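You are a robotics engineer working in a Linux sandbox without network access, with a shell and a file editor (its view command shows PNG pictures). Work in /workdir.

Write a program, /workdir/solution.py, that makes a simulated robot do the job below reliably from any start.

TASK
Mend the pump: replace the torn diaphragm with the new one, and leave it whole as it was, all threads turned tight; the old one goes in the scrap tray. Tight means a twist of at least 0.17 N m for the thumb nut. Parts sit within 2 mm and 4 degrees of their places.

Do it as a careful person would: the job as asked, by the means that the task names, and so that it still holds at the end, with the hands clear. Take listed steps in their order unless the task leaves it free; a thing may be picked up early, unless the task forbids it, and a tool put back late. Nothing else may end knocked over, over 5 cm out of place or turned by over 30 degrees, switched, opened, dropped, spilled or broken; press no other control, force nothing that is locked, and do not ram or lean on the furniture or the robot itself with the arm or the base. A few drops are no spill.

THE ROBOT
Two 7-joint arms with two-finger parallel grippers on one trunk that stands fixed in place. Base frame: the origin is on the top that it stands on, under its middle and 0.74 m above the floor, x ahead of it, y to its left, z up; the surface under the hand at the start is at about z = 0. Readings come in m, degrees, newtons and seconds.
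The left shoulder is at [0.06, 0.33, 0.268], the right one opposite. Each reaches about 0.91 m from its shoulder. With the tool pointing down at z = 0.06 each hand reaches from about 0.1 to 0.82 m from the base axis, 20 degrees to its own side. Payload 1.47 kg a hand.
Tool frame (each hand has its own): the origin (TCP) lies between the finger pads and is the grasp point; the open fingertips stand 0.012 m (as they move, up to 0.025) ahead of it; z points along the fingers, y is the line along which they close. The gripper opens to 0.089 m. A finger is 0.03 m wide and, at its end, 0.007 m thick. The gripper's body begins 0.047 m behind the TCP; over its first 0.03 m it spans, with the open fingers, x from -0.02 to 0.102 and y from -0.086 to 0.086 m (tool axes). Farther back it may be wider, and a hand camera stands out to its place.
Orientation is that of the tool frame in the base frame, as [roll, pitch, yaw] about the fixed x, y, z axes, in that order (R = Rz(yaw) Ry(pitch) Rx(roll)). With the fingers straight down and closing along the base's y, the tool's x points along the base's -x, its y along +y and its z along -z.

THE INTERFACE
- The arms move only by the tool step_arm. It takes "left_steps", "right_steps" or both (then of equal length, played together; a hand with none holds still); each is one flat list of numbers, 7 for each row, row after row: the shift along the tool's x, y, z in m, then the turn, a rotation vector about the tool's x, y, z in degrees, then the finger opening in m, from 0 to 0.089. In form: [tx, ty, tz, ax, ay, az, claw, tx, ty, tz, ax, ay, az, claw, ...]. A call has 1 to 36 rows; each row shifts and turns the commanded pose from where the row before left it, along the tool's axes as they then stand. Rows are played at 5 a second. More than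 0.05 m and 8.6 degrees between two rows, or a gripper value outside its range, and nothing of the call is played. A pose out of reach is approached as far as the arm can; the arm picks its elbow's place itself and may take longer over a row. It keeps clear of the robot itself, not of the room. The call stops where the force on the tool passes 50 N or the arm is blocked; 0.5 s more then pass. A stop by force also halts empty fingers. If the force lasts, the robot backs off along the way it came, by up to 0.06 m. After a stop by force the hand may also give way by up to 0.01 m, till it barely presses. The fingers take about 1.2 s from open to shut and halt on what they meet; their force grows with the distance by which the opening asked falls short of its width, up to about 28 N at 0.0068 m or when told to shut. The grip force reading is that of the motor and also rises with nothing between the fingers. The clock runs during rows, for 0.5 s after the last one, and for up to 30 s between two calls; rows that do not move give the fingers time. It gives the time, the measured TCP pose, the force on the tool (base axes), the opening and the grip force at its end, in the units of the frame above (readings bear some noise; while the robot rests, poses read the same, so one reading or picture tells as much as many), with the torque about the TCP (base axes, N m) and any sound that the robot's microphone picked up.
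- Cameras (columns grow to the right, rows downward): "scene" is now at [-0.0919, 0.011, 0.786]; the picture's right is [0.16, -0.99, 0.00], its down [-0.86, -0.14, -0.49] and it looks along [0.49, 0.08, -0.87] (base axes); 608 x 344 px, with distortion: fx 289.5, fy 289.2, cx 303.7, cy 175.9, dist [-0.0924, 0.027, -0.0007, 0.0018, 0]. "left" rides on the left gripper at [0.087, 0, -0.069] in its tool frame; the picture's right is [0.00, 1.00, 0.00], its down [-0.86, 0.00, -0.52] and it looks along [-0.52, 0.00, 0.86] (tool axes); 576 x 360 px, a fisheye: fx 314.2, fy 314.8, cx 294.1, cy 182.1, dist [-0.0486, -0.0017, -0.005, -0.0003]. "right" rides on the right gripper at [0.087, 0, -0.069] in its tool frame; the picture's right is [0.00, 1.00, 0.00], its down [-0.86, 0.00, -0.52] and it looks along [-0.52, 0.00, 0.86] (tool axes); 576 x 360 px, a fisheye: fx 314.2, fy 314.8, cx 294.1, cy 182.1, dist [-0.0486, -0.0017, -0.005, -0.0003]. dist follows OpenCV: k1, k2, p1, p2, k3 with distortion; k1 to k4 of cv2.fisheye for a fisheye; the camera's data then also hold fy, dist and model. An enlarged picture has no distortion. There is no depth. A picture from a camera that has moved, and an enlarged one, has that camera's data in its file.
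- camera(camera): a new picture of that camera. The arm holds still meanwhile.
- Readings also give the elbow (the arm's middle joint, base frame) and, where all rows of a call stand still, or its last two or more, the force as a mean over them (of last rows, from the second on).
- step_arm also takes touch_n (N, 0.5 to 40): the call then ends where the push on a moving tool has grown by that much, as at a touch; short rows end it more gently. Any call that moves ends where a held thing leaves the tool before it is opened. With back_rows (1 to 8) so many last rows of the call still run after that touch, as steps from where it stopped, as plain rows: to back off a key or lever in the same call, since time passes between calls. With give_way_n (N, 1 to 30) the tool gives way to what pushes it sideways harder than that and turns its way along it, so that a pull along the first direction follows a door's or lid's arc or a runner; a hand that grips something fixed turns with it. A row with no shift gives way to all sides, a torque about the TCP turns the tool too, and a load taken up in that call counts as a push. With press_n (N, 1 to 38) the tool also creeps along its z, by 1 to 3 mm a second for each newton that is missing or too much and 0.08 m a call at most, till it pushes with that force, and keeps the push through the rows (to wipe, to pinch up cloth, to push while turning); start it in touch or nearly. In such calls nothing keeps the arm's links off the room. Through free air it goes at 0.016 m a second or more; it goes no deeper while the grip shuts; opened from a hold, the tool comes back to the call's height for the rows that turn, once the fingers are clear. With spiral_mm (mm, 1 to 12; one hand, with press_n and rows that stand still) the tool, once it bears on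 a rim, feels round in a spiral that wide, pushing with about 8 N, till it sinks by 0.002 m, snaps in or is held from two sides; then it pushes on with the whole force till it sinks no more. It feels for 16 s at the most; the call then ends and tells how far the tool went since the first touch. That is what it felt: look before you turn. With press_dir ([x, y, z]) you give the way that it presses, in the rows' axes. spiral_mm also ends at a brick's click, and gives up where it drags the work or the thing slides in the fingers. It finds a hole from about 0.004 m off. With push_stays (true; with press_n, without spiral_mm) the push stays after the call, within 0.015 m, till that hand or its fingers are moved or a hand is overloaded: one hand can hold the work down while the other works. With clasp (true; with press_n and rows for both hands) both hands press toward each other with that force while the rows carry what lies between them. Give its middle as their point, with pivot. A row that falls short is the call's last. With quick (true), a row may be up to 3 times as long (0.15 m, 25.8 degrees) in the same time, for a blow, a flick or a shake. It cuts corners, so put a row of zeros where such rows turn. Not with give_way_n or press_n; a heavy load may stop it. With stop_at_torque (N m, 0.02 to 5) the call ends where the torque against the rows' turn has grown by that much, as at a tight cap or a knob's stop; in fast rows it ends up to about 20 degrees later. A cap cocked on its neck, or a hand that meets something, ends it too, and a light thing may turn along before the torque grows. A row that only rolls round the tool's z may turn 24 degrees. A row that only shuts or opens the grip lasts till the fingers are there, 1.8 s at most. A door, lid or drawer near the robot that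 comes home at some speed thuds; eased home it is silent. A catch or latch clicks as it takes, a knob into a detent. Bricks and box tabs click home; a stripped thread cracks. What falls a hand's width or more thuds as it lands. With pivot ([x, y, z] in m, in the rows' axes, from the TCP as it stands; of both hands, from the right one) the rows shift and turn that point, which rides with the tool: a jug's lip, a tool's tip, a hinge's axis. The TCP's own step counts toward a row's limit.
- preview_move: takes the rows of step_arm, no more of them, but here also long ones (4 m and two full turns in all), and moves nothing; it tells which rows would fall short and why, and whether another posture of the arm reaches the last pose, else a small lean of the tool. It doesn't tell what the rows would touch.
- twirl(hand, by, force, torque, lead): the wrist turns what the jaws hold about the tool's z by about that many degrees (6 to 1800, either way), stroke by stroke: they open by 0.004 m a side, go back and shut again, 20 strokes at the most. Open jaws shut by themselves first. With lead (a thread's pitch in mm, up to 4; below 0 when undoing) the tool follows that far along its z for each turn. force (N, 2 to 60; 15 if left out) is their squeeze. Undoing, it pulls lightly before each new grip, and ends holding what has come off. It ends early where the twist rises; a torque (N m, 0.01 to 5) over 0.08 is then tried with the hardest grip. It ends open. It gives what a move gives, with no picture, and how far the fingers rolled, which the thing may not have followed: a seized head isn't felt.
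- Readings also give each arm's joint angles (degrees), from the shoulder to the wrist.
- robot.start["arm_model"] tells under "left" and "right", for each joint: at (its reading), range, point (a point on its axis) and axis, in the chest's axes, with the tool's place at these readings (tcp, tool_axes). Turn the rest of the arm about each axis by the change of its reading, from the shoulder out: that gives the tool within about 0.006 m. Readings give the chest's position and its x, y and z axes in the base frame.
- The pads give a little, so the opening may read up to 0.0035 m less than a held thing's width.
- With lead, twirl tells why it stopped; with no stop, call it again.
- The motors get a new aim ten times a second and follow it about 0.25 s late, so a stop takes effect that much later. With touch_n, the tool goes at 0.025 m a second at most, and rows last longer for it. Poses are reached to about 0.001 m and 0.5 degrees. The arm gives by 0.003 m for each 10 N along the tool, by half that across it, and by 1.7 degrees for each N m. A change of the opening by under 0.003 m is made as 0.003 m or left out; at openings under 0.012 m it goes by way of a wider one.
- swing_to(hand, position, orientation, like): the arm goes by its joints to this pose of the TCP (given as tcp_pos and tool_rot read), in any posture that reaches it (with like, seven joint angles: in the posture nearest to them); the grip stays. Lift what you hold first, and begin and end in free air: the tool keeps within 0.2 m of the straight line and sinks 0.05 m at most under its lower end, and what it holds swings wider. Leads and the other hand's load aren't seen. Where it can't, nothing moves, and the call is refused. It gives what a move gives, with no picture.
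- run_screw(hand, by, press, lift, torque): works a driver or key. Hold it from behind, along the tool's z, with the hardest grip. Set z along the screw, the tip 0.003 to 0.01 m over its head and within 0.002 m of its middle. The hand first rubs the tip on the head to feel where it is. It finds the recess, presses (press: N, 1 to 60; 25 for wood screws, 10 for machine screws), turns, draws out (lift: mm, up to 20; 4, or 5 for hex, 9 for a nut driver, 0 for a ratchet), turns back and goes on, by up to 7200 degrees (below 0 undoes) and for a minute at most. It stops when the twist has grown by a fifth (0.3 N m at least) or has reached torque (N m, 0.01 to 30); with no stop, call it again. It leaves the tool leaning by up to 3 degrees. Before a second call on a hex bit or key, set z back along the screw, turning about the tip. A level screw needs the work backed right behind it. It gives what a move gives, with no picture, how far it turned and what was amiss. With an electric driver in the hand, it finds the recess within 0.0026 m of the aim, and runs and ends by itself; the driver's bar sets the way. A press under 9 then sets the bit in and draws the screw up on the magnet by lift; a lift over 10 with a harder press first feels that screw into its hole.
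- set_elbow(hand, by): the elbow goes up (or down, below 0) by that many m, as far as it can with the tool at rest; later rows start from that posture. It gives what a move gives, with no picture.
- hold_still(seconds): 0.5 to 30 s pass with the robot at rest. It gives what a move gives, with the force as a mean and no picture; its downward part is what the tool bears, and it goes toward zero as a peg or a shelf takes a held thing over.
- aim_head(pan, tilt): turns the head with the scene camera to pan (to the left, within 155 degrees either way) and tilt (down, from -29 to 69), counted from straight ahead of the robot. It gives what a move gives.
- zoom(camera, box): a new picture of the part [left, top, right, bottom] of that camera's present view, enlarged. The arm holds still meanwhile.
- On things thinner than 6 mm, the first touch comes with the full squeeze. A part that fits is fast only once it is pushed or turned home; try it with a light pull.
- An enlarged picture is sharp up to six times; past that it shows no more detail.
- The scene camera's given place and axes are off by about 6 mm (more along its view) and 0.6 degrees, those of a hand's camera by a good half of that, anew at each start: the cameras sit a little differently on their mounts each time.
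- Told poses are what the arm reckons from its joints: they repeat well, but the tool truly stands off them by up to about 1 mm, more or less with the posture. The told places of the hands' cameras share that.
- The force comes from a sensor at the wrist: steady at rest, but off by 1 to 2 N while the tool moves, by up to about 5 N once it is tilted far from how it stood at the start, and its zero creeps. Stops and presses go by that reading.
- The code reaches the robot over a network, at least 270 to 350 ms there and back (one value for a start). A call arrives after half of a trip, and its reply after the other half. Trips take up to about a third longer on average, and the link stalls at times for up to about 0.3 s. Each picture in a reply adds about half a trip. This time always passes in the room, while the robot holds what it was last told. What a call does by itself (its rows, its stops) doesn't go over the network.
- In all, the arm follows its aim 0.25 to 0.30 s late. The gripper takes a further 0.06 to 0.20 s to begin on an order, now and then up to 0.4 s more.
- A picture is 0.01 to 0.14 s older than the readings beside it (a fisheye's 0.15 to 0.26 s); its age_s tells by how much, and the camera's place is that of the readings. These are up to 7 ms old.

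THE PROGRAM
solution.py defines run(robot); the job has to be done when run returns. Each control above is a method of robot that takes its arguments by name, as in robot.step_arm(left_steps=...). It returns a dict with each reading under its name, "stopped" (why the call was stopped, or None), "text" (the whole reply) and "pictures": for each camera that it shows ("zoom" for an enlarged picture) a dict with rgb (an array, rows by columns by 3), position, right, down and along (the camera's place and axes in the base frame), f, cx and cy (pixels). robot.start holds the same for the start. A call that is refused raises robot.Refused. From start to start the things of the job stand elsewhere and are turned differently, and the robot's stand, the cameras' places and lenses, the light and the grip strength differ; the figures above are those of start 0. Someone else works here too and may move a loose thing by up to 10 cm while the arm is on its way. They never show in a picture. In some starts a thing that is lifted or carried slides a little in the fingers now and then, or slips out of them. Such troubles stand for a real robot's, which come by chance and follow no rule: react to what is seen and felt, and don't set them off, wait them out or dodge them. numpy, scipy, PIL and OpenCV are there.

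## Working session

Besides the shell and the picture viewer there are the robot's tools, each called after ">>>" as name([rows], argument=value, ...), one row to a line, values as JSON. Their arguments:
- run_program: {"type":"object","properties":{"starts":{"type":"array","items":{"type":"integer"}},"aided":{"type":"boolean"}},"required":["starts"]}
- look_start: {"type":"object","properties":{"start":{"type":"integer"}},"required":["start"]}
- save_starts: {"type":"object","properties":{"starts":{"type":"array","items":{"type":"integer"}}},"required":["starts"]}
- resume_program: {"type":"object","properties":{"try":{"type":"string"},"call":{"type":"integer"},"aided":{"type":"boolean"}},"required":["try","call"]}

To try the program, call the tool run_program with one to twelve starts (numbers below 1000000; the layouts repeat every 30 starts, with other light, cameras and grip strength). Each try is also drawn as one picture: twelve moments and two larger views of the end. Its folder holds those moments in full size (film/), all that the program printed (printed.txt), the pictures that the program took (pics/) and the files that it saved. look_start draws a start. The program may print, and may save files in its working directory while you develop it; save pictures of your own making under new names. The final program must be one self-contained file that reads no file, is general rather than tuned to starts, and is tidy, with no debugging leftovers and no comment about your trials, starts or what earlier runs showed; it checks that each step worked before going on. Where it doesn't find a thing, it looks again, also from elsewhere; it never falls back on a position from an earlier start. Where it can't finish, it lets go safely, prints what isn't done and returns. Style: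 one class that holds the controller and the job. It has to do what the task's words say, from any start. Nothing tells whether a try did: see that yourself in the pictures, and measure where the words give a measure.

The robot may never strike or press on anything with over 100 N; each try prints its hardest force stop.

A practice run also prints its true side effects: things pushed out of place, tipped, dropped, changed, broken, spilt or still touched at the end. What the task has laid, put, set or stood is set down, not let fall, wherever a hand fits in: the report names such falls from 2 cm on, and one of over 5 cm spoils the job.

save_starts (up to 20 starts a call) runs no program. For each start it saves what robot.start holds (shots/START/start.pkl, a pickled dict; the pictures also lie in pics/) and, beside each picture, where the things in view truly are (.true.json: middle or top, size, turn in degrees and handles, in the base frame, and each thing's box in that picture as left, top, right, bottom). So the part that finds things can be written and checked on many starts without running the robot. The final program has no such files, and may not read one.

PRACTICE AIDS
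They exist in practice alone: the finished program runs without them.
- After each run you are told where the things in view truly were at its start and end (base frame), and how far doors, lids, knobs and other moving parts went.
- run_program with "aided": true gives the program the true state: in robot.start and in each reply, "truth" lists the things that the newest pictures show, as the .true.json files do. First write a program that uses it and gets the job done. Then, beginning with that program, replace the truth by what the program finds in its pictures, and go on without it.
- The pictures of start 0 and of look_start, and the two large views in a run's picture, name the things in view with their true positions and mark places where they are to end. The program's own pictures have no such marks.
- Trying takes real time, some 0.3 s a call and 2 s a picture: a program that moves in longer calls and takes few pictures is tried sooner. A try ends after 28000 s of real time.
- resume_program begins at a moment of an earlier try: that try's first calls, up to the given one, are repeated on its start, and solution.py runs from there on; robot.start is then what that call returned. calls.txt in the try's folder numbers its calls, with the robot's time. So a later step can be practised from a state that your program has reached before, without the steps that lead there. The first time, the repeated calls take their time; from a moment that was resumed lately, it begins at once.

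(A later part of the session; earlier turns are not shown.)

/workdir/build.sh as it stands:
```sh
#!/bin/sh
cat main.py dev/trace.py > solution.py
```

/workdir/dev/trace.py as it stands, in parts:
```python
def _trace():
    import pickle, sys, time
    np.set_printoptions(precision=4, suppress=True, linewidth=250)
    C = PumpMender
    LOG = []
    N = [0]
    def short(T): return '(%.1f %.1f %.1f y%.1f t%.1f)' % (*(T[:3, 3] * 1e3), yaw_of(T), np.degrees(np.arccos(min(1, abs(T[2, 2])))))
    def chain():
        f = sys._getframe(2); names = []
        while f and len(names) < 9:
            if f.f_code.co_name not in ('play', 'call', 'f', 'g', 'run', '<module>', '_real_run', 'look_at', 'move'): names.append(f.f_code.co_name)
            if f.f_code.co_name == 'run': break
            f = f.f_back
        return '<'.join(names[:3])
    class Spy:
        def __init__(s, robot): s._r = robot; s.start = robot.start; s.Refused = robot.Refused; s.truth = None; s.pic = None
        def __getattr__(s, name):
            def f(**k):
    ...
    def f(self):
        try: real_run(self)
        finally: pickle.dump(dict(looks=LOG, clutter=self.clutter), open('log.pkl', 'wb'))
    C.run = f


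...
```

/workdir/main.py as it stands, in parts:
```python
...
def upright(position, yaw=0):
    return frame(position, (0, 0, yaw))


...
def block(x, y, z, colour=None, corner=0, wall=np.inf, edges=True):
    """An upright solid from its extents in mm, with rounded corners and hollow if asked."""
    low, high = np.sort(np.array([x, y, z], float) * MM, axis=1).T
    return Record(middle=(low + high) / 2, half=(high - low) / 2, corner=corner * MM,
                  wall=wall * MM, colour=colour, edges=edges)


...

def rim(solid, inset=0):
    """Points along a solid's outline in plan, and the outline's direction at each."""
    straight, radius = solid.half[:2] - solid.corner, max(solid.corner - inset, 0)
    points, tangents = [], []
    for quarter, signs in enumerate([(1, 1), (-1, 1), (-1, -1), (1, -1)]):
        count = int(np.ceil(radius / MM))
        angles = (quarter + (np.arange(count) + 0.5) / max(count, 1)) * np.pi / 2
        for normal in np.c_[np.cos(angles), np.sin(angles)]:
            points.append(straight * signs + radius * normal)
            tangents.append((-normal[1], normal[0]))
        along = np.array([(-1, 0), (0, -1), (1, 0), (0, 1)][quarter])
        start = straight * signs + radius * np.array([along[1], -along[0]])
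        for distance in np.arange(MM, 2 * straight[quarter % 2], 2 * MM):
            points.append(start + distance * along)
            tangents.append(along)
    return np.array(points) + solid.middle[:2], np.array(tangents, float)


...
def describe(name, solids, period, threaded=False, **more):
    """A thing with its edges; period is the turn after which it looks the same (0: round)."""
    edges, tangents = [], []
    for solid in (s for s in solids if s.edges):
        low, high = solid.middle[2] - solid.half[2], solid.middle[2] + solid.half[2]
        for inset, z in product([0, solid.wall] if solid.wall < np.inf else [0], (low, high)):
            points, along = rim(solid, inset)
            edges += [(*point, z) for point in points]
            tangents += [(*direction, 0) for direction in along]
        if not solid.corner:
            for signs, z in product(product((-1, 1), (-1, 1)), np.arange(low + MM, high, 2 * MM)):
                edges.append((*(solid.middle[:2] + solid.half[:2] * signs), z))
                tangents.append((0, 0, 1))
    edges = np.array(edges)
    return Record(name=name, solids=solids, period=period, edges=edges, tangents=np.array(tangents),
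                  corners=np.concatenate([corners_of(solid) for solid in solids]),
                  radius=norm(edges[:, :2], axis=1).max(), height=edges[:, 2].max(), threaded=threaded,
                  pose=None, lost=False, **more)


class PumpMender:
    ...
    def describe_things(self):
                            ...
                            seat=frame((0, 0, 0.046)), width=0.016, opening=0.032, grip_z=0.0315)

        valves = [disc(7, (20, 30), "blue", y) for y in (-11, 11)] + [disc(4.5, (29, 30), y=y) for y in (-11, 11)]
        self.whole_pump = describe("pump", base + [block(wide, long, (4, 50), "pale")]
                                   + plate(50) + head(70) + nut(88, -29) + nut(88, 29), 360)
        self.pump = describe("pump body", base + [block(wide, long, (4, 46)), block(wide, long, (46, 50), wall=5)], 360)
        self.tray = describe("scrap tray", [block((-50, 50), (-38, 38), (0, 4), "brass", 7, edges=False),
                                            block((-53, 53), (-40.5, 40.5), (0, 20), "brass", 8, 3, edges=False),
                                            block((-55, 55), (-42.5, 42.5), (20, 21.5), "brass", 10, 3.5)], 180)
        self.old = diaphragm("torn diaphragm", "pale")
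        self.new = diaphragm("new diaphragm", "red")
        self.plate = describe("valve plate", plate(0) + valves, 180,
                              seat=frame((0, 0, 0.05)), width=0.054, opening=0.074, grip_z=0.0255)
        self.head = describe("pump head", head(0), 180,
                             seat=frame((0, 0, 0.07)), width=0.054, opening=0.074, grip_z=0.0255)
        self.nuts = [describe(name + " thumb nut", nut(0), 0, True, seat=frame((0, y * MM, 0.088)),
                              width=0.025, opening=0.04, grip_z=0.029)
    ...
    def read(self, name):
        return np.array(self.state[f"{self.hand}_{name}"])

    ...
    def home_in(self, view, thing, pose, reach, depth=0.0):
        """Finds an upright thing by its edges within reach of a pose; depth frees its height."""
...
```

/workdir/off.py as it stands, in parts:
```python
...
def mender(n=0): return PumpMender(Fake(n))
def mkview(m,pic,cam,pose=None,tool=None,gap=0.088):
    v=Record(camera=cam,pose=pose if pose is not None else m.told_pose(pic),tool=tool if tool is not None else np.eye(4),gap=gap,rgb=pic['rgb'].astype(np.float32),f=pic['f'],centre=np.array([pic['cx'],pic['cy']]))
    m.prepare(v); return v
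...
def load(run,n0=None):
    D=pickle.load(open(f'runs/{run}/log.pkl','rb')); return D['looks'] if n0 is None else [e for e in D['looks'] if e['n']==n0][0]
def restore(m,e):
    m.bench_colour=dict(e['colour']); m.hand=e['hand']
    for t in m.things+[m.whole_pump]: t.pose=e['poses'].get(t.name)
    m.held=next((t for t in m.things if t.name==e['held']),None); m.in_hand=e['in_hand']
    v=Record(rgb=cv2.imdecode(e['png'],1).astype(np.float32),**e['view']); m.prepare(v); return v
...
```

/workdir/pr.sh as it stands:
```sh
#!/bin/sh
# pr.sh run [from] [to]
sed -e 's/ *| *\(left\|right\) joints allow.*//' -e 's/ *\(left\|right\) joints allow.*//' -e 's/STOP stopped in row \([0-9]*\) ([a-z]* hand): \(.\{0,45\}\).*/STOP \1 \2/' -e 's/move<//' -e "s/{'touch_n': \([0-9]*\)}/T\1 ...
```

```bash
cd /workdir && python3 - <<'EOF'
s=open('main.py').read()
def rep(a,b):
    global s
    assert s.count(a)==1,a
    s=s.replace(a,b)
rep('''        for inset, z in product([0, solid.wall] if solid.wall < np.inf else [0], (low, high)):
            points, along = rim(solid, inset)
''','''        points, along = rim(solid)
        for z in (low, high):
''')
rep("def rim(solid, inset=0):","def rim(solid):")
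rep("straight, radius = solid.half[:2] - solid.corner, max(solid.corner - inset, 0)","straight, radius = solid.half[:2] - solid.corner, solid.corner")
open('main.py','w').write(s)
EOF
cat > o6.py <<'EOF'
from off import *
views=[]
for s in range(0,30,2):
    m=mender(s); p=dict(m.robot.start['pictures']['scene'])
    K=np.array([[p['f'],0,p['cx']],[0,p['fy'],p['cy']],[0,0,1]]); K2=np.array([[500,0,300],[0,500,130],[0,0,1.]])
    a,b=cv2.initUndistortRectifyMap(K,np.array(p['dist']),None,K2,(608,346),cv2.CV_32FC1)
    p.update(rgb=cv2.remap(p['rgb'],a,b,cv2.INTER_CUBIC),f=500,cx=300,cy=130)
    v=mkview(m,p,'scene')
    T={t['name']:t for t in json.load(open(f'shots/{s}/pics/000_scene.true.json'))['things'] if 'centre' in t}['scrap tray']
    views.append((v,upright((*T['centre'][:2],0),T['yaw'])))
m=mender(); hv=[]
for run,ns in (('014_start2',(243,287,247)),('014_start2',(8,)),('014_start1',(8,)),('014_start6',(8,))):
  for n in ns:
    e=load(run,n); v=restore(m,e); T=[t for t in e['truth'] if 'scrap' in t['name']][0]; hv.append((v,upright((*T['centre'][:2],0),T['yaw'])))
def tray(rx,ry,z0,z1,fx,fy,fz,c=10):
    return describe('t',[block((-fx,fx),(-fy,fy),(0,fz),'brass',7,edges=fz<4.5), block((-fx-.5,fx+.5),(-fy-.5,fy+.5),(4,z0),'brass',8,3,edges=False),block((-rx,rx),(-ry,ry),(z0,z1),'brass',c,4)],180)
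for a in [(55,42.5,20,21.5,50,38,5),(55,42.5,20,20.5,50,38,5),(55,42.5,20,20.5,50,38,1),(55,42.5,20,20.5,51,38.5,1),(55,42.5,20,20.5,52,39.5,1),(55,42.5,20,20.5,53,40.5,1),(54.5,42,20,20.5,52,39.5,1),(54.5,42,21,21.5,52,39.5,1),(54,41.5,21,21.5,52,39.5,1),(54.5,42,21,21.5,52,39.5,1,7)]:
    t=tray(*a); r=[m.home_in(v,t,p,0.025)[1] for v,p in views]; h=[m.home_in(v,t,p,0.02)[1] for v,p in hv]
    print(a,'scene min %.2f mean %.2f'%(min(r),np.mean(r)),np.round(h,2))
EOF
python3 o6.py
```

```text
Traceback (most recent call last):
  File "/workdir/o6.py", line 14, in <module>
    e=load(run,n); v=restore(m,e); T=[t for t in e['truth'] if 'scrap' in t['name']][0]; hv.append((v,upright((*T['centre'][:2],0),T['yaw'])))
                                     ~~~~~~~~~~~~~~~~~~~~~~~~~~~~~~~~~~~~~~~~~~~~~~~^^^
IndexError: list index out of range
```

```bash
cd /workdir && sed -i "s/(243,287,247)/(243,287)/" o6.py && python3 o6.py
```

```text
Traceback (most recent call last):
  File "/workdir/o6.py", line 14, in <module>
    e=load(run,n); v=restore(m,e); T=[t for t in e['truth'] if 'scrap' in t['name']][0]; hv.append((v,upright((*T['centre'][:2],0),T['yaw'])))
                                     ~~~~~~~~~~~~~~~~~~~~~~~~~~~~~~~~~~~~~~~~~~~~~~~^^^
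IndexError: list index out of range
```

```bash
cd /workdir && python3 - <<'EOF'
s=open('o6.py').read()
s=s.replace("T=[t for t in e['truth'] if 'scrap' in t['name']][0]; hv","T={t['name']:t for t in json.load(open(f'shots/{run[9:]}/pics/000_scene.true.json'))['things'] if 'centre' in t}['scrap tray']; hv")
open('o6.py','w').write(s)
EOF
python3 o6.py
```

```text
Traceback (most recent call last):
  File "/workdir/o6.py", line 14, in <module>
    e=load(run,n); v=restore(m,e); T={t['name']:t for t in json.load(open(f'shots/{run[9:]}/pics/000_scene.true.json'))['things'] if 'centre' in t}['scrap tray']; hv.append((v,upright((*T['centre'][:2],0),T['yaw'])))
  File "/workdir/off.py", line 28, in load
    D=pickle.load(open(f'runs/{run}/log.pkl','rb')); return D['looks'] if n0 is None else [e for e in D['looks'] if e['n']==n0][0]
                                                                                          ~~~~~~~~~~~~~~~~~~~~~~~~~~~~~~~~~~~~~^^^
IndexError: list index out of range
```

```bash
cd /workdir && sed -i "s/e=load(run,n); v=restore/e=load(run,n) if n>8 else load(run)[0]; v=restore/" o6.py && python3 o6.py
```

```text
(55, 42.5, 20, 21.5, 50, 38, 5) scene min 0.34 mean 0.49 [0.39 0.34 0.51 0.58 0.59]
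(55, 42.5, 20, 20.5, 50, 38, 5) scene min 0.34 mean 0.50 [0.57 0.38 0.51 0.58 0.62]
(55, 42.5, 20, 20.5, 50, 38, 1) scene min 0.32 mean 0.40 [0.21 0.38 0.52 0.38 0.46]
(55, 42.5, 20, 20.5, 51, 38.5, 1) scene min 0.31 mean 0.39 [0.32 0.38 0.47 0.38 0.45]
(55, 42.5, 20, 20.5, 52, 39.5, 1) scene min 0.34 mean 0.41 [0.43 0.35 0.4  0.44 0.43]
(55, 42.5, 20, 20.5, 53, 40.5, 1) scene min 0.27 mean 0.42 [0.39 0.33 0.37 0.55 0.46]
(54.5, 42, 20, 20.5, 52, 39.5, 1) scene min 0.33 mean 0.43 [0.31 0.34 0.43 0.48 0.47]
(54.5, 42, 21, 21.5, 52, 39.5, 1) scene min 0.31 mean 0.44 [0.4  0.33 0.41 0.51 0.47]
(54, 41.5, 21, 21.5, 52, 39.5, 1) scene min 0.32 mean 0.45 [0.28 0.32 0.45 0.5  0.47]
(54.5, 42, 21, 21.5, 52, 39.5, 1, 7) scene min 0.31 mean 0.44 [0.26 0.31 0.41 0.49 0.47]
```

```bash
cd /workdir && python3 - <<'EOF'
s=open('main.py').read()
s=s.replace('(20, 21.5), "brass", 10, 3.5)','(20, 20.5), "brass", 10, 4)')
open('main.py','w').write(s)
t=open('dev/trace.py').read()
t=t.replace("    C = PumpMender\n","""    C = PumpMender
    import builtins
    OUT = open('trace.txt', 'w', buffering=1)
    def print(*a): builtins.print(*a, file=OUT)
    def both(*a): builtins.print(*a); print('###', *a)
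    globals()['print'] = both
""")
t=t.replace("""        try: real_run(self)
""","""        try: real_run(self)
        except Exception:
            import traceback; print(traceback.format_exc()); raise
""")
open('dev/trace.py','w').write(t)
EOF
sed -i 's/printed.txt/trace.txt/' pr.sh; ./build.sh; python3 -m pyflakes main.py 2>/dev/null; python3 -c "import solution"; rm -f trace.txt
```

```text
(no output)
```

>>> run_program(starts=[1,2,3,4], aided=true)

```text
start 1: the program ran to its end; ended at 782 s after 363 calls; force stops 0; side effects: none; picture: runs/015_start1/film.png
truly, at the start (base frame, m): new diaphragm middle [0.247, 0.15, 0.007], turned -39.0 degrees; valve plate middle [0.298, -0.03, 0.06], turned -90.0 degrees; pump head middle [0.298, -0.03, 0.079], turned -90.0 degrees; thumb nut middle [0.298, -0.001, 0.095], turned -90.0 degrees; thumb nut middle [0.298, -0.059, 0.095], turned -90.0 degrees; scrap tray top [0.368, -0.175, 0.004], turned -90.0 degrees; knurled nut middle [0.318, 0.272, 0.014], turned -90.0 degrees; knurled nut middle [0.258, 0.272, 0.014], turned -90.0 degrees; pump leaflet middle [0.599, -0.084, 0.133], turned -96.0 degrees; heat sink middle [0.288, 0.343, 0.019], turned -90.0 degrees; small fan middle [0.418, 0.345, 0.008], turned -90.0 degrees; scrap tray middle [0.368, -0.175, 0.011], turned -90.0 degrees
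truly, at the end (base frame, m): new diaphragm middle [0.298, -0.029, 0.053], turned -38.0 degrees; valve plate middle [0.298, -0.03, 0.06], turned -90.0 degrees; pump head middle [0.298, -0.03, 0.079], turned -90.0 degrees; thumb nut middle [0.298, -0.001, 0.095], turned 141.0 degrees; thumb nut middle [0.298, -0.059, 0.095], turned 114.0 degrees; torn diaphragm middle [0.366, -0.172, 0.011], turned -180.0 degrees; scrap tray top [0.368, -0.175, 0.004], turned -90.0 degrees; heat sink middle [0.288, 0.343, 0.019], turned -90.0 degrees; processor middle [0.468, 0.469, 0.021], turned -90.0 degrees; small fan middle [0.418, 0.345, 0.008], turned -90.0 degrees; mainboard test stand middle [0.308, 0.54, 0.021], turned -90.0 degrees; knurled nut middle [0.318, 0.272, 0.014], turned -90.0 degrees; graphics card middle [0.462, 0.573, 0.04], turned -90.0 degrees; knurled nut middle [0.258, 0.272, 0.014], turned -90.0 degrees; mainboard leaflet middle [0.621, 0.54, 0.133], turned -90.0 degrees; scrap tray middle [0.368, -0.175, 0.011], turned -90.0 degrees
The first thumb nut bears a twist of 0.25 N m.
The second thumb nut bears a twist of 0.25 N m.
The first thumb nut bears a twist of 0.25 N m.
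The pump is mended.

start 2: the program ran to its end; ended at 879 s after 401 calls; force stops 0; side effects: none; picture: runs/015_start2/film.png
truly, at the start (base frame, m): new diaphragm middle [0.187, 0.179, 0.007], turned -161.0 degrees; valve plate middle [0.248, 0.07, 0.06], turned -90.0 degrees; pump head middle [0.248, 0.07, 0.079], turned -90.0 degrees; thumb nut middle [0.248, 0.099, 0.095], turned -90.0 degrees; thumb nut middle [0.248, 0.041, 0.095], turned -90.0 degrees; scrap tray top [0.238, -0.05, 0.004], turned 22.0 degrees; small fan middle [0.368, 0.445, 0.008], turned -90.0 degrees; processor middle [0.418, 0.569, 0.021], turned -90.0 degrees; mainboard leaflet middle [0.572, 0.64, 0.133], turned -90.0 degrees; knurled nut middle [0.268, 0.372, 0.014], turned -90.0 degrees; pump leaflet middle [0.522, 0.091, 0.133], turned -87.0 degrees; heat sink middle [0.238, 0.443, 0.019], turned -90.0 degrees; graphics card middle [0.412, 0.673, 0.04], turned -90.0 degrees; knurled nut middle [0.208, 0.372, 0.014], turned -90.0 degrees; scrap tray middle [0.238, -0.05, 0.011], turned 22.0 degrees; mainboard test stand middle [0.258, 0.64, 0.021], turned -90.0 degrees
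truly, at the end (base frame, m): new diaphragm middle [0.248, 0.07, 0.053], turned -161.0 degrees; valve plate middle [0.248, 0.071, 0.06], turned -90.0 degrees; pump head middle [0.248, 0.071, 0.079], turned -90.0 degrees; thumb nut middle [0.248, 0.099, 0.095], turned 107.0 degrees; thumb nut middle [0.248, 0.041, 0.095], turned 117.0 degrees; torn diaphragm middle [0.236, -0.049, 0.011], turned 119.0 degrees; scrap tray top [0.238, -0.05, 0.004], turned 22.0 degrees; knurled nut middle [0.268, 0.372, 0.014], turned -90.0 degrees; small fan middle [0.368, 0.445, 0.008], turned -90.0 degrees; heat sink middle [0.238, 0.443, 0.019], turned -90.0 degrees; knurled nut middle [0.208, 0.372, 0.014], turned -90.0 degrees; processor middle [0.418, 0.569, 0.021], turned -90.0 degrees; graphics card middle [0.412, 0.673, 0.04], turned -90.0 degrees; mainboard test stand middle [0.258, 0.64, 0.021], turned -90.0 degrees; mainboard leaflet middle [0.572, 0.64, 0.133], turned -90.0 degrees
The first thumb nut bears a twist of 0.25 N m.
The second thumb nut bears a twist of 0.25 N m.
The first thumb nut bears a twist of 0.25 N m.
The pump is mended.

start 3: the program ran to its end; ended at 389 s after 198 calls; force stops 0; side effects: none; picture: runs/015_start3/film.png
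truly, at the start (base frame, m): new diaphragm middle [0.333, 0.149, 0.007], turned -132.0 degrees; valve plate middle [0.248, 0.02, 0.06], turned -90.0 degrees; pump head middle [0.248, 0.02, 0.079], turned -90.0 degrees; thumb nut middle [0.248, 0.049, 0.095], turned -90.0 degrees; thumb nut middle [0.248, -0.009, 0.095], turned -90.0 degrees; scrap tray top [0.318, -0.125, 0.004], turned -90.0 degrees; pump leaflet middle [0.497, 0.128, 0.133], turned -91.0 degrees; scrap tray middle [0.318, -0.125, 0.011], turned -90.0 degrees; small fan middle [0.368, 0.395, 0.008], turned -90.0 degrees; knurled nut middle [0.268, 0.322, 0.014], turned -90.0 degrees; processor middle [0.418, 0.519, 0.021], turned -90.0 degrees; knurled nut middle [0.208, 0.322, 0.014], turned -90.0 degrees; heat sink middle [0.238, 0.393, 0.019], turned -90.0 degrees; mainboard leaflet middle [0.571, 0.59, 0.133], turned -90.0 degrees; graphics card middle [0.412, 0.623, 0.04], turned -90.0 degrees
truly, at the end (base frame, m): new diaphragm middle [0.333, 0.149, 0.007], turned -132.0 degrees; valve plate middle [0.248, 0.02, 0.06], turned -90.0 degrees; pump head middle [0.248, 0.02, 0.079], turned -90.0 degrees; thumb nut middle [0.248, 0.049, 0.095], turned -90.0 degrees; thumb nut middle [0.248, -0.009, 0.101], turned 143.0 degrees; scrap tray top [0.318, -0.125, 0.004], turned -90.0 degrees; small fan middle [0.368, 0.395, 0.008], turned -90.0 degrees; heat sink middle [0.238, 0.393, 0.019], turned -90.0 degrees; knurled nut middle [0.268, 0.322, 0.014], turned -90.0 degrees; processor middle [0.418, 0.519, 0.021], turned -90.0 degrees; knurled nut middle [0.208, 0.322, 0.014], turned -90.0 degrees; graphics card middle [0.412, 0.623, 0.04], turned -90.0 degrees; mainboard test stand middle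 [0.258, 0.59, 0.021], turned -90.0 degrees; mainboard leaflet middle [0.571, 0.59, 0.133], turned -90.0 degrees; pump leaflet middle [0.497, 0.128, 0.133], turned -91.0 degrees
The first thumb nut has left the fingers.
Stopped: could not take the first thumb nut. Not done: take off the first thumb nut; take off the second thumb nut; take off the pump head; take off the valve plate; lay the torn diaphragm in the tray; fit the new diaphragm; fit the valve plate; fit the pump head; screw on the first thumb nut; screw on the second thumb nut; check the first thumb nut

start 4: the program ran to its end; ended at 755 s after 364 calls; force stops 0; side effects: none; picture: runs/015_start4/film.png
truly, at the start (base frame, m): new diaphragm middle [0.234, 0.255, 0.007], turned 70.0 degrees; valve plate middle [0.298, 0.07, 0.06], turned -90.0 degrees; pump head middle [0.298, 0.07, 0.079], turned -90.0 degrees; thumb nut middle [0.298, 0.099, 0.095], turned -90.0 degrees; thumb nut middle [0.298, 0.041, 0.095], turned -90.0 degrees; scrap tray top [0.261, -0.049, 0.004], turned 75.0 degrees; scrap tray middle [0.261, -0.049, 0.011], turned 75.0 degrees; pump leaflet middle [0.584, 0.143, 0.133], turned -91.0 degrees; knurled nut middle [0.318, 0.372, 0.014], turned -90.0 degrees; knurled nut middle [0.258, 0.372, 0.014], turned -90.0 degrees; heat sink middle [0.288, 0.443, 0.019], turned -90.0 degrees; small fan middle [0.418, 0.445, 0.008], turned -90.0 degrees
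truly, at the end (base frame, m): new diaphragm middle [0.298, 0.07, 0.053], turned 39.0 degrees; valve plate middle [0.299, 0.07, 0.06], turned -90.0 degrees; pump head middle [0.298, 0.071, 0.079], turned -90.0 degrees; thumb nut middle [0.298, 0.099, 0.095], turned 103.0 degrees; thumb nut middle [0.298, 0.041, 0.095], turned 127.0 degrees; torn diaphragm middle [0.26, -0.047, 0.011], turned 0.0 degrees; scrap tray top [0.261, -0.048, 0.004], turned 75.0 degrees; knurled nut middle [0.318, 0.372, 0.014], turned -90.0 degrees; heat sink middle [0.288, 0.443, 0.019], turned -90.0 degrees; knurled nut middle [0.258, 0.372, 0.014], turned -90.0 degrees; small fan middle [0.418, 0.445, 0.008], turned -90.0 degrees; processor middle [0.468, 0.569, 0.021], turned -90.0 degrees; mainboard test stand middle [0.308, 0.64, 0.021], turned -90.0 degrees; graphics card middle [0.462, 0.673, 0.04], turned -90.0 degrees; mainboard leaflet middle [0.621, 0.64, 0.133], turned -90.0 degrees
The first thumb nut bears a twist of 0.25 N m.
The second thumb nut bears a twist of 0.25 N m.
The first thumb nut bears a twist of 0.25 N m.
The pump is mended.
```

```bash
cd /workdir && W=200 ./pr.sh 015_start1 175 | grep -v "swing_back\|jaws<grasp<run" | head -190
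```

```text
176 look take_from_bench<take<bring new_diaph(247 150 7 y-39 t0)
      settle new diaphragm (246.6 149.6 0.0 y0.0 t0.0) -> (246.7 149.5 0.0 y0.0 t0.0) a=0.62 [0.0s]
      settle new diaphragm (258.8 142.7 0.0 y0.0 t0.0) -> (259.1 142.2 0.0 y0.0 t0.0) a=0.11 [0.0s]
      settle new diaphragm (231.7 134.1 0.0 y0.0 t0.0) -> (233.2 133.9 0.0 y0.0 t0.0) a=0.12 [0.0s]
      candidates new diaphragm (246.7 149.5 0.0 y0.0 t0.0) l=0.84 a=0.62 (259.1 142.2 0.0 y0.0 t0.0) l=0.33 a=0.11 (233.2 133.9 0.0 y0.0 t0.0) l=0.18 a=0.12 [0.5s]
177  381.2 r reach_down<take_from_bench<take (247.1 149.7 64.8 y90.1 t0.1) F[-0.2, 0.4, -0.1] Tz0.01 g31.5/0 w7   
178  383.9 r reach_down<take_from_bench<take (246.3 149.2 31.9 y90.1 t0.1) F[0.0, 0.5, -0.1] Tz0.00 g31.5/0 w4 T5  
179  385.6 r jaws<grasp<take_from_bench (246.3 149.2 31.8 y90.1 t0.1) F[0.0, 0.3, 0.1] Tz0.01 g16.0/28 w4   
181 look take_from_bench<take<bring new_diaph(246 150 7 y-39 t0)
      settle new diaphragm (246.2 149.5 0.0 y0.0 t0.0) -> (246.4 149.4 0.0 y0.0 t0.0) a=0.53 [0.0s]
      hold in_hand (0.1 0.1 31.8 y90.1 t0.1) c=0.53 [0.0s]
182  389.7 r travel<carry_over<line_up (246.5 149.5 149.7 y90.1 t0.1) F[0.2, 0.6, -0.1] Tz0.01 g16.0/28 w12   
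183  392.0 r travel<carry_over<line_up (296.9 -29.9 150.0 y90.0 t0.2) F[0.2, 0.1, -0.1] Tz0.02 g16.0/28 w45   
184  393.1 r travel<carry_over<line_up (298.0 -29.2 144.2 y90.0 t0.3) F[-0.1, 0.2, -0.3] Tz0.01 g16.0/28 w45   
186 look check_hold<line_up<put_in_pump new_diaph(298 -29 120 y-39 t0)
      settle new diaphragm (298.2 -29.0 112.5 y-0.1 t0.2) -> (298.1 -29.0 112.5 y-0.1 t0.2) a=0.52 [0.0s]
      check_hold True in_hand (0.1 0.1 31.8 y90.1 t0.1) a=0.53 [0.1s]
187  396.2 r line_up<put_in_pump<bring (297.2 -30.2 144.0 y90.1 t0.3) F[-0.1, 0.3, -0.4] Tz0.01 g16.0/28 w45   
188  400.1 r lower_onto<put_in_pump<bring (297.9 -29.9 84.2 y90.1 t0.3) F[-0.1, 0.3, -0.4] Tz0.00 g16.0/28 w40 T4  
189  402.9 r lower_onto<put_in_pump<bring (298.1 -29.7 77.3 y90.0 t0.2) F[0.1, 0.3, 0.1] Tz0.00 g16.0/28 w40 T4 STOP 8 the force on the tool changed by as much as w
      lower_onto -0.5 mm [0.0s]
190  404.4 r jaws<let_go<put_in_pump (298.1 -29.7 77.3 y90.0 t0.2) F[0.2, 0.3, 0.0] Tz0.01 g31.5/0 w40   
191  406.1 r lift<seen_at<put_in_pump (297.8 -30.2 150.1 y90.0 t0.3) F[0.1, 0.4, -0.3] Tz0.00 g31.5/0 w45   
193 look seen_at<put_in_pump<bring new_diaph(298 -29 53 y-38 t0)
      settle new diaphragm (298.2 -29.7 46.0 y0.0 t0.0) -> (298.5 -29.7 46.0 y0.0 t0.0) a=0.46 [0.0s]
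195  410.5 r travel<take_from_bench<take (165.3 -78.1 149.4 y89.9 t0.7) F[0.1, 0.2, 0.1] Tz0.00 g74.0/0 w42   
196  412.1 r travel<take_from_bench<take (164.7 -78.2 59.2 y89.9 t0.7) F[0.0, 0.2, -0.1] Tz0.01 g74.0/0 w41   
198 look take_from_bench<take<bring valve_pla(166 -77 10 y-90 t0) pump_valv(166 -66 22 y-90 t0) pump_valv(166 -89 22 y-90 t0)
      settle valve plate (166.5 -77.0 0.0 y0.0 t0.0) -> (166.3 -77.2 0.0 y0.3 t0.0) a=0.52 [0.0s]
      candidates valve plate (166.3 -77.2 0.0 y0.3 t0.0) l=0.87 a=0.52 [0.5s]
199  415.6 r reach_down<take_from_bench<take (166.4 -77.1 59.5 y90.4 t0.2) F[-0.1, 0.2, 0.0] Tz0.02 g74.0/0 w41   
200  418.3 r reach_down<take_from_bench<take (166.5 -77.3 25.7 y90.4 t0.2) F[-0.1, 0.3, 0.0] Tz0.01 g74.0/0 w38 T5  
201  420.6 r jaws<grasp<take_from_bench (166.5 -77.2 25.9 y90.4 t0.1) F[0.0, 0.2, -0.1] Tz0.01 g54.0/28 w38   
203 look take_from_bench<take<bring valve_pla(167 -77 10 y-90 t0) pump_valv(166 -66 22 y-90 t0) pump_valv(166 -89 22 y-90 t0)
      settle valve plate (166.3 -77.2 0.0 y0.3 t0.0) -> (166.5 -77.2 0.0 y0.5 t0.0) a=0.47 [0.0s]
      hold in_hand (-0.0 -0.1 25.9 y89.9 t0.1) c=0.47 [0.0s]
204  425.0 r travel<carry_over<line_up (167.3 -78.0 149.9 y90.4 t0.1) F[0.0, 0.4, -0.8] Tz0.00 g54.0/28 w43   
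205  427.7 r travel<carry_over<line_up (297.3 -29.9 148.8 y90.0 t0.1) F[-0.1, 0.3, -0.7] Tz0.01 g54.0/28 w45   
206  428.8 r travel<carry_over<line_up (297.5 -29.2 138.6 y90.1 t0.1) F[0.1, 0.0, -1.0] Tz0.01 g54.0/28 w44   
208 look check_hold<line_up<put_in_pump new_diaph(298 -29 53 y-38 t0) valve_pla(297 -29 123 y-90 t0) pump_valv(297 -18 135 y-90 t0) pump_valv(297 -41 135 y-90 t0)
      settle valve plate (297.3 -29.4 112.6 y0.1 t0.1) -> (297.4 -29.4 112.6 y0.1 t0.1) a=0.55 [0.0s]
      check_hold True in_hand (-0.0 -0.1 25.9 y89.9 t0.1) a=0.47 [0.1s]
209  431.8 r line_up<put_in_pump<bring (297.2 -30.4 138.1 y90.0 t0.1) F[0.2, 0.2, -1.1] Tz0.01 g54.0/28 w44   
210  433.4 r lower_onto<put_in_pump<bring (297.8 -28.6 126.5 y90.1 t0.6) F[0.2, 0.1, -0.8] Tz0.02 g54.0/28 w44 T4  
211  435.9 r lower_onto<put_in_pump<bring (298.7 -29.6 118.1 y90.1 t0.1) F[-0.1, 0.1, -0.7] Tz0.01 g54.0/28 w43 T4  
212  438.8 r lower_onto<put_in_pump<bring (297.3 -30.1 81.5 y90.0 t0.3) F[0.0, 0.1, -0.6] Tz0.01 g54.0/28 w39 T4  
213  441.5 r lower_onto<put_in_pump<bring (297.8 -29.4 75.8 y90.0 t0.3) F[0.0, 0.2, 0.0] Tz0.02 g54.0/28 w38 T4 STOP 10 the force on the tool changed by as much as w
      lower_onto -0.1 mm [0.0s]
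214  443.1 r jaws<let_go<put_in_pump (298.0 -30.3 75.9 y90.0 t0.3) F[0.1, 0.4, -0.2] Tz0.01 g73.5/0 w38   
215  445.6 r lift<seen_at<put_in_pump (298.5 -30.2 149.3 y90.0 t0.3) F[-0.1, 0.1, -0.1] Tz0.01 g73.5/0 w44   
217 look seen_at<put_in_pump<bring new_diaph(298 -29 53 y-38 t0) valve_pla(298 -30 60 y-90 t0) pump_valv(298 -18 72 y-90 t0) pump_valv(297 -42 72 y-90 t0)
      settle valve plate (297.2 -29.7 50.0 y0.1 t0.0) -> (297.5 -29.4 50.0 y0.1 t0.0) a=0.62 [0.0s]
219  450.4 r travel<take_from_bench<take (393.6 114.8 150.1 y90.5 t0.1) F[-0.2, -0.1, -0.1] Tz0.01 g73.5/0 w28   
220  452.1 r travel<take_from_bench<take (393.8 114.9 57.8 y90.0 t0.2) F[0.0, 0.1, 0.0] Tz0.01 g73.5/0 w24   
222 look take_from_bench<take<bring pump_head(394 114 9 y-90 t0)
      settle pump head (393.7 114.3 0.0 y0.0 t0.0) -> (393.9 114.1 0.0 y0.0 t0.0) a=0.71 [0.0s]
      candidates pump head (393.9 114.1 0.0 y0.0 t0.0) l=0.96 a=0.71 [0.5s]
223  455.6 r reach_down<take_from_bench<take (393.9 113.6 57.9 y90.0 t0.2) F[-0.1, 0.2, 0.1] Tz0.01 g73.5/0 w24   
224  458.4 r reach_down<take_from_bench<take (393.9 114.5 24.8 y90.0 t0.3) F[-0.1, 0.2, -0.2] Tz0.02 g73.5/0 w22 T5  
225  460.6 r jaws<grasp<take_from_bench (394.1 114.6 25.3 y90.0 t0.3) F[0.1, 0.2, 0.1] Tz0.02 g54.0/28 w22   
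227 look take_from_bench<take<bring pump_head(394 114 9 y-90 t0)
      settle pump head (393.9 114.1 0.0 y0.0 t0.0) -> (394.2 114.2 0.0 y0.2 t0.0) a=0.68 [0.0s]
      hold in_hand (-0.4 -0.0 25.3 y89.8 t0.3) c=0.68 [0.0s]
228  464.9 r travel<carry_over<line_up (393.9 113.7 150.3 y90.0 t0.3) F[-0.1, 0.2, -1.1] Tz0.00 g54.0/28 w27   
229  467.0 r travel<carry_over<line_up (297.5 -29.5 149.2 y90.0 t0.3) F[0.0, -0.1, -1.0] Tz0.01 g54.0/27 w45   
230  468.1 r travel<carry_over<line_up (298.2 -28.9 137.6 y90.0 t0.3) F[0.1, -0.1, -0.9] Tz0.01 g54.0/28 w44   
232 look check_hold<line_up<put_in_pump new_diaph(298 -29 53 y-38 t0) valve_pla(298 -30 60 y-90 t0) pump_head(298 -29 121 y-90 t0) pump_valv(298 -18 72 y-90 t0)
      settle pump head (298.2 -29.2 112.5 y0.2 t0.0) -> (298.2 -29.1 112.5 y0.2 t0.0) a=0.68 [0.0s]
      check_hold True in_hand (-0.4 -0.0 25.3 y89.8 t0.3) a=0.68 [0.0s]
233  471.2 r line_up<put_in_pump<bring (298.1 -28.9 137.8 y90.0 t0.3) F[-0.1, 0.2, -0.8] Tz0.02 g54.0/28 w44   
234  472.7 r lower_onto<put_in_pump<bring (297.3 -29.6 125.7 y90.0 t0.3) F[0.2, -0.3, -0.9] Tz0.02 g54.0/28 w43 T4  
235  475.2 r lower_onto<put_in_pump<bring (297.5 -29.5 116.6 y89.5 t0.3) F[0.2, 0.1, -0.6] Tz0.01 g54.0/27 w42 T4  
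236  476.9 r lower_onto<put_in_pump<bring (297.8 -29.1 101.6 y90.0 t0.3) F[0.0, 0.3, -0.8] Tz0.02 g54.0/28 w41 T4  
237  479.6 r lower_onto<put_in_pump<bring (298.1 -28.9 95.7 y90.0 t0.3) F[0.2, 0.1, -0.3] Tz0.00 g54.0/28 w41 T4 STOP 9 the force on the tool changed by as much as w
      lower_onto 0.4 mm [0.0s]
238  481.1 r jaws<let_go<put_in_pump (298.1 -28.9 95.7 y90.0 t0.3) F[-0.3, 0.2, -0.3] Tz0.02 g73.5/0 w41   
239  482.6 r lift<seen_at<put_in_pump (297.3 -29.4 150.3 y90.0 t0.3) F[0.3, 0.2, -0.2] Tz0.01 g73.5/0 w45   
241 look seen_at<put_in_pump<bring new_diaph(298 -29 53 y-38 t0) valve_pla(298 -30 60 y-90 t0) pump_head(298 -30 79 y-90 t0)
      settle pump head (298.2 -29.7 70.0 y0.1 t0.0) -> (298.4 -29.5 70.0 y0.2 t0.0) a=0.68 [0.0s]
243  487.0 r travel<take_from_bench<take (297.9 78.6 149.4 y90.0 t0.2) F[0.0, 0.1, -0.3] Tz0.01 g39.5/0 w26   
244  488.6 r travel<take_from_bench<take (297.1 78.2 64.4 y90.0 t0.2) F[0.1, 0.4, -0.1] Tz0.01 g39.5/0 w19   
246 look take_from_bench<take<bring thumb_nut(298 78 8 y36 t0)
      settle first thumb nut (297.7 77.8 0.0 y0.0 t0.0) -> (297.8 78.1 0.0 y0.0 t0.0) a=0.62 [0.0s]
      settle first thumb nut (289.5 73.6 0.0 y0.0 t0.0) -> (289.0 73.8 0.0 y0.0 t0.0) a=0.11 [0.0s]
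      settle first thumb nut (299.3 85.7 0.0 y0.0 t0.0) -> (298.4 83.9 0.0 y0.0 t0.0) a=0.20 [0.0s]
      candidates first thumb nut (297.8 78.1 0.0 y0.0 t0.0) l=1.00 a=0.62 (289.0 73.8 0.0 y0.0 t0.0) l=0.46 a=0.11 (298.4 83.9 0.0 y0.0 t0.0) l=0.66 a=0.20 [0.4s]
247  492.1 r reach_down<take_from_bench<take (298.6 78.5 64.7 y90.0 t0.3) F[-0.2, 0.3, -0.1] Tz0.02 g39.5/0 w18   
248  494.8 r reach_down<take_from_bench<take (297.6 77.4 29.1 y90.0 t0.1) F[0.1, 0.0, 0.0] Tz0.02 g39.5/0 w15 T5  
249  496.5 r jaws<grasp<take_from_bench (297.6 77.3 29.4 y90.0 t0.1) F[-0.3, -0.1, 0.4] Tz0.02 g24.8/28 w15   
251 look take_from_bench<take<bring thumb_nut(297 78 8 y36 t0)
      settle first thumb nut (297.8 78.1 0.0 y0.0 t0.0) -> (297.6 78.0 0.0 y0.0 t0.0) a=0.56 [0.0s]
      hold in_hand (0.7 0.0 29.4 y90.0 t0.1) c=0.56 [0.0s]
252  500.7 r travel<carry_over<start_thread (296.7 77.5 151.9 y90.0 t0.1) F[-0.2, 0.3, -0.4] Tz0.01 g24.8/28 w26   
253  502.6 r travel<carry_over<start_thread (298.4 -59.3 151.0 y90.0 t0.2) F[-0.2, 0.3, -0.5] Tz0.01 g24.8/28 w50   
254  504.6 r roll<start_thread<bring (298.5 -59.2 150.7 y-170.4 t0.0) F[-0.1, 0.4, -0.5] Tz0.02 g24.8/28 w145   
256 look check_hold<line_up<start_thread new_diaph(298 -29 53 y-38 t0) valve_pla(298 -30 60 y-90 t0) pump_head(298 -30 79 y-90 t0) thumb_nut(298 -60 129 y136 t1)
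      settle first thumb nut (297.7 -59.2 121.3 y100.0 t0.1) -> (297.7 -59.2 121.3 y100.0 t0.1) a=0.70 [0.0s]
      check_hold True in_hand (0.7 0.0 29.4 y90.0 t0.1) a=0.56 [0.1s]
257  507.6 r line_up<start_thread<bring (298.4 -58.3 149.3 y-170.5 t0.0) F[-0.1, 0.3, -0.6] Tz0.02 g24.5/28 w145   
258  509.3 r lower_onto<start_thread<bring (298.5 -59.4 133.5 y-170.5 t0.0) F[0.0, 0.2, -0.5] Tz0.02 g24.5/28 w145 T4  
259  512.6 r lower_onto<start_thread<bring (298.7 -58.6 123.8 y-170.5 t0.0) F[0.0, 0.2, 0.3] Tz0.02 g24.5/28 w144 T4 STOP 12 the force on the tool changed by as much as w
      lower_onto -3.6 mm [0.0s]
260  520.8 r start_thread<bring<screw_on (297.9 -57.8 122.8 y-98.3 t0.3) F[-1.4, -1.5, 5.6] Tz0.04 g24.5/28 w-133 {'press_n': 4}  
261  522.5 r lift<holds_fast<start_thread (297.8 -57.8 122.8 y-98.2 t0.4) F[0.2, 0.3, -0.3] Tz-0.01 g24.5/28 w-132 T4 STOP 4 the force on the tool changed by as much as w
262  523.7 r holds_fast<start_thread<bring (297.9 -57.8 122.8 y-98.1 t0.4) F[-0.2, 0.3, -0.2] Tz0.04 g24.5/28 w-132   
263  525.6 r jaws<let_go<start_thread (298.0 -57.9 122.7 y-98.6 t0.3) F[0.1, 0.3, -0.1] Tz0.01 g39.5/0 w-132   
264  529.1 r roll<straddle<run_down (297.9 -57.2 122.4 y-176.0 t0.0) F[0.1, 0.1, 0.0] Tz0.01 g39.5/0 w138   
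265  530.2 r reach_down<straddle<run_down (297.9 -59.3 122.5 y-176.3 t0.0) F[0.1, 0.0, -0.2] Tz0.01 g39.5/0 w138   
266  531.3 r reach_down<straddle<run_down (297.9 -58.0 122.6 y-175.8 t0.0) F[0.1, 0.1, -0.1] Tz0.01 g39.5/0 w138 T5  
268  536.9 r roll<stroke<run_down (297.9 -58.7 121.8 y-115.9 t0.1) F[0.6, 0.5, -0.3] Tz0.02 g23.2/28 w-148 {'stop_at_torque': 0.14}  
272  547.3 r roll<stroke<run_down (298.2 -58.8 120.3 y-117.3 t0.2) F[0.1, 0.6, 0.2] Tz0.03 g24.8/28 w-151 {'stop_at_torque': 0.14}  
276  558.6 r roll<stroke<run_down (297.7 -59.2 120.2 y-117.0 t0.3) F[1.0, -1.9, 1.6] Tz0.03 g24.8/28 w-151 {'stop_at_torque': 0.14}  
280  569.3 r roll<stroke<run_down (298.0 -58.2 119.5 y-116.4 t0.1) F[-1.2, -0.7, 1.8] Tz0.04 g23.2/28 w-150 {'stop_at_torque': 0.14}  
284  579.3 r roll<stroke<run_down (298.1 -58.4 117.9 y-115.9 t0.2) F[0.7, -0.1, -0.1] Tz-0.01 g24.8/28 w-150 {'stop_at_torque': 0.14}  
288  589.6 r roll<stroke<run_down (298.3 -58.8 117.8 y-115.1 t0.3) F[-0.5, 0.3, -0.2] Tz0.04 g24.8/28 w-150 {'stop_at_torque': 0.14}  
292  599.4 r roll<stroke<run_down (298.1 -58.6 117.4 y111.0 t0.1) F[0.7, 1.2, 0.0] Tz-0.14 g23.2/28 w66 {'stop_at_torque': 0.14} STOP 10 the torque grew by the amount asked; the comm
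295  615.4 r tighten<run_down<screw_on (298.2 -58.7 117.0 y56.0 t0.1) F[0.0, 0.2, 0.1] Tz0.00 g36.5/0 w13 {'hand': 'right', 'by': 90, 'force': 30, 'torque': 0.25, 'lead': 1.0} STOP the twist at the wr
296  617.1 r jaws<tighten<run_down (298.2 -58.7 117.0 y56.0 t0.1) F[0.0, 0.2, 0.2] Tz0.01 g40.5/0 w13   
### The first thumb nut bears a twist of 0.25 N m.
298  619.2 r travel<take_from_bench<take (297.9 -58.8 150.4 y56.0 t0.1) F[-0.1, 0.5, 0.2] Tz0.00 g40.5/0 w14   
299  621.1 r travel<take_from_bench<take (214.5 67.1 149.9 y89.9 t0.3) F[0.2, 0.0, 0.1] Tz0.00 g40.5/0 w23   
300  622.6 r travel<take_from_bench<take (212.8 66.6 63.9 y89.9 t0.3) F[-0.4, 0.4, 0.0] Tz0.02 g40.5/0 w14   
302 look take_from_bench<take<bring thumb_nut(214 67 8 y37 t0)
      settle second thumb nut (214.2 66.9 0.0 y0.0 t0.0) -> (214.0 67.1 0.0 y0.0 t0.0) a=0.57 [0.0s]
      settle second thumb nut (205.5 62.6 0.0 y0.0 t0.0) -> (205.7 62.6 0.0 y0.0 t0.0) a=0.14 [0.0s]
      settle second thumb nut (222.0 61.6 0.0 y0.0 t0.0) -> (221.9 61.9 0.0 y0.0 t0.0) a=0.11 [0.0s]
      candidates second thumb nut (214.0 67.1 0.0 y0.0 t0.0) l=1.00 a=0.57 (205.7 62.6 0.0 y0.0 t0.0) l=0.49 a=0.14 (221.9 61.9 0.0 y0.0 t0.0) l=0.45 a=0.11 [0.5s]
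303  626.2 r reach_down<take_from_bench<take (214.7 67.3 64.5 y89.9 t0.3) F[0.0, 0.0, -0.1] Tz0.01 g40.5/0 w14   
304  628.9 r reach_down<take_from_bench<take (214.1 66.3 28.3 y89.8 t0.5) F[-0.1, 0.3, 0.1] Tz0.02 g40.5/0 w8 T5  
305  630.6 r jaws<grasp<take_from_bench (214.3 66.5 28.6 y89.8 t0.4) F[0.2, 0.4, 0.6] Tz0.03 g24.8/28 w8   
307 look take_from_bench<take<bring thumb_nut(214 67 8 y37 t0)
      settle second thumb nut (214.5 66.6 0.0 y0.0 t0.0) -> (214.4 66.8 0.0 y0.0 t0.0) a=0.65 [0.0s]
      hold in_hand (0.4 -0.1 28.6 y89.8 t0.4) c=0.65 [0.0s]
308  634.8 r travel<carry_over<start_thread (214.1 66.5 151.0 y89.8 t0.4) F[-0.5, 0.1, -0.5] Tz0.01 g24.8/28 w22   
309  636.5 r travel<carry_over<start_thread (298.0 -0.2 150.1 y89.9 t0.4) F[-0.2, 0.3, -0.4] Tz0.01 g24.8/28 w38   
310  638.5 r roll<start_thread<bring (297.7 -0.3 149.6 y-158.2 t0.4) F[0.1, 0.3, 0.0] Tz0.02 g24.8/28 w149   
312 look check_hold<line_up<start_thread new_diaph(298 -29 53 y-38 t0) valve_pla(298 -30 60 y-90 t0) pump_head(298 -30 79 y-90 t0) thumb_nut(298 0 129 y149 t0)
      settle second thumb nut (297.8 -0.2 121.7 y111.9 t0.6) -> (297.8 -0.1 121.7 y111.9 t0.6) a=0.73 [0.0s]
      check_hold True in_hand (0.4 -0.1 28.6 y89.8 t0.4) a=0.65 [0.1s]
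313  641.5 r line_up<start_thread<bring (298.1 -1.3 147.9 y-157.9 t0.4) F[0.2, 0.2, -0.3] Tz0.02 g24.8/28 w151   
314  643.2 r lower_onto<start_thread<bring (297.7 -0.4 132.9 y-158.4 t0.4) F[0.0, 0.0, -0.2] Tz0.01 g24.8/28 w149 T4  
315  646.6 r lower_onto<start_thread<bring (298.2 -0.9 123.0 y-158.1 t0.4) F[0.5, 0.2, -0.2] Tz0.03 g24.8/28 w149 T4 STOP 13 the force on the tool changed by as much as w
      lower_onto -3.6 mm [0.0s]
316  654.7 r start_thread<bring<screw_on (298.1 -0.4 122.1 y-86.5 t0.5) F[-0.7, -0.6, 3.4] Tz0.03 g24.8/28 w-138 {'press_n': 4}  
317  656.5 r lift<holds_fast<start_thread (298.1 -0.4 122.1 y-86.2 t0.5) F[0.1, 0.5, 0.0] Tz-0.02 g24.8/28 w-138 T4 STOP 4 the force on the tool changed by as much as w
318  657.6 r holds_fast<start_thread<bring (298.1 -0.4 122.1 y-86.2 t0.5) F[-0.2, 0.3, 0.0] Tz-0.02 g24.8/28 w-138   
319  659.1 r jaws<let_go<start_thread (298.1 -0.4 122.0 y-86.4 t0.5) F[0.2, 0.3, 0.1] Tz0.01 g39.5/0 w-138   
320  662.6 r roll<straddle<run_down (298.2 -0.0 121.9 y-157.7 t0.5) F[0.1, 0.4, 0.3] Tz0.00 g39.5/0 w150   
321  663.7 r reach_down<straddle<run_down (298.2 -1.3 121.7 y-158.0 t0.3) F[0.2, 0.2, 0.0] Tz0.02 g39.5/0 w150   
322  664.8 r reach_down<straddle<run_down (297.2 0.0 122.6 y-158.0 t0.2) F[-0.1, 0.1, 0.2] Tz0.01 g39.5/0 w149 T5  
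324  670.5 r roll<stroke<run_down (298.0 -1.1 122.0 y-98.1 t0.1) F[2.5, -2.4, 0.5] Tz0.04 g23.2/28 w-150 {'stop_at_torque': 0.14}  
328  681.1 r roll<stroke<run_down (298.0 -1.2 120.7 y-97.7 t0.4) F[1.9, -2.2, 0.3] Tz0.03 g24.8/28 w-150 {'stop_at_torque': 0.14}  
332  691.4 r roll<stroke<run_down (297.9 -1.2 120.3 y-97.7 t0.3) F[1.9, -2.1, 0.5] Tz0.04 g24.8/28 w-150 {'stop_at_torque': 0.14}  
336  701.8 r roll<stroke<run_down (297.8 -1.5 119.0 y-97.5 t0.2) F[2.4, -1.9, 0.6] Tz0.03 g23.2/28 w-150 {'stop_at_torque': 0.14}  
340  712.5 r roll<stroke<run_down (297.9 -1.3 117.9 y-97.4 t0.4) F[2.6, -2.3, 0.3] Tz0.03 g24.8/28 w-150 {'stop_at_torque': 0.14}  
344  722.7 r roll<stroke<run_down (297.9 -1.1 117.4 y-97.1 t0.1) F[2.7, -2.2, 0.2] Tz0.03 g24.8/28 w-150 {'stop_at_torque': 0.14}  
348  732.1 r roll<stroke<run_down (297.5 -0.1 117.0 y121.1 t0.1) F[0.3, 1.2, 0.3] Tz-0.07 g23.2/28 w68 {'stop_at_torque': 0.14} STOP 11 the torque grew by the amount asked; the comm
351  747.6 r tighten<run_down<screw_on (298.3 0.1 117.0 y73.6 t0.1) F[-0.1, 0.2, 0.2] Tz0.01 g36.5/0 w21 {'hand': 'right', 'by': 90, 'force': 30, 'torque': 0.25, 'lead': 1.0} STOP the twist at the wri
352  749.3 r jaws<tighten<run_down (298.3 0.1 116.9 y73.6 t0.1) F[-0.1, 0.3, 0.2] Tz0.02 g40.5/0 w21   
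### The second thumb nut bears a twist of 0.25 N m.
353  750.6 r travel<straddle<check_tight (297.7 -0.2 150.1 y73.6 t0.1) F[-0.2, 0.1, 0.3] Tz0.00 g40.5/0 w22   
354  751.9 r travel<straddle<check_tight (298.5 -58.7 150.1 y73.7 t0.2) F[-0.4, 0.2, 0.1] Tz0.01 g40.5/0 w31   
355  753.0 r roll<straddle<check_tight (298.6 -58.3 150.1 y72.9 t0.1) F[-0.1, 0.0, 0.1] Tz0.01 g40.5/0 w30   
356  754.1 r reach_down<straddle<check_tight (297.6 -59.0 150.0 y72.9 t0.1) F[-0.3, 0.1, 0.3] Tz0.00 g40.5/0 w30   
357  756.9 r reach_down<straddle<check_tight (298.0 -59.0 117.0 y72.9 t0.0) F[-0.1, 0.3, 0.2] Tz0.01 g40.5/0 w29 T5  
360  773.7 r tighten<check_tight (298.0 -58.5 116.9 y47.1 t0.3) F[-0.1, 0.2, 0.3] Tz0.01 g37.2/0 w4 {'hand': 'right', 'by': 90, 'force': 30, 'torque': 0.25, 'lead': 1.0} STOP the twist at the wrist ro
361  775.3 r jaws<tighten<check_tight (298.0 -58.5 116.9 y47.1 t0.3) F[0.0, 0.2, 0.2] Tz0.01 g40.5/0 w4   
### The first thumb nut bears a twist of 0.25 N m.
### The pump is mended.
362  778.6 r travel<rest (298.4 -58.3 350.1 y47.1 t0.3) F[-0.1, 0.3, 0.1] Tz0.00 g40.5/0 w6   
363  781.6 r travel<rest (329.9 -419.8 350.8 y110.1 t0.0) F[-0.2, 0.2, 0.4] Tz0.01 g40.5/0 w104   
```

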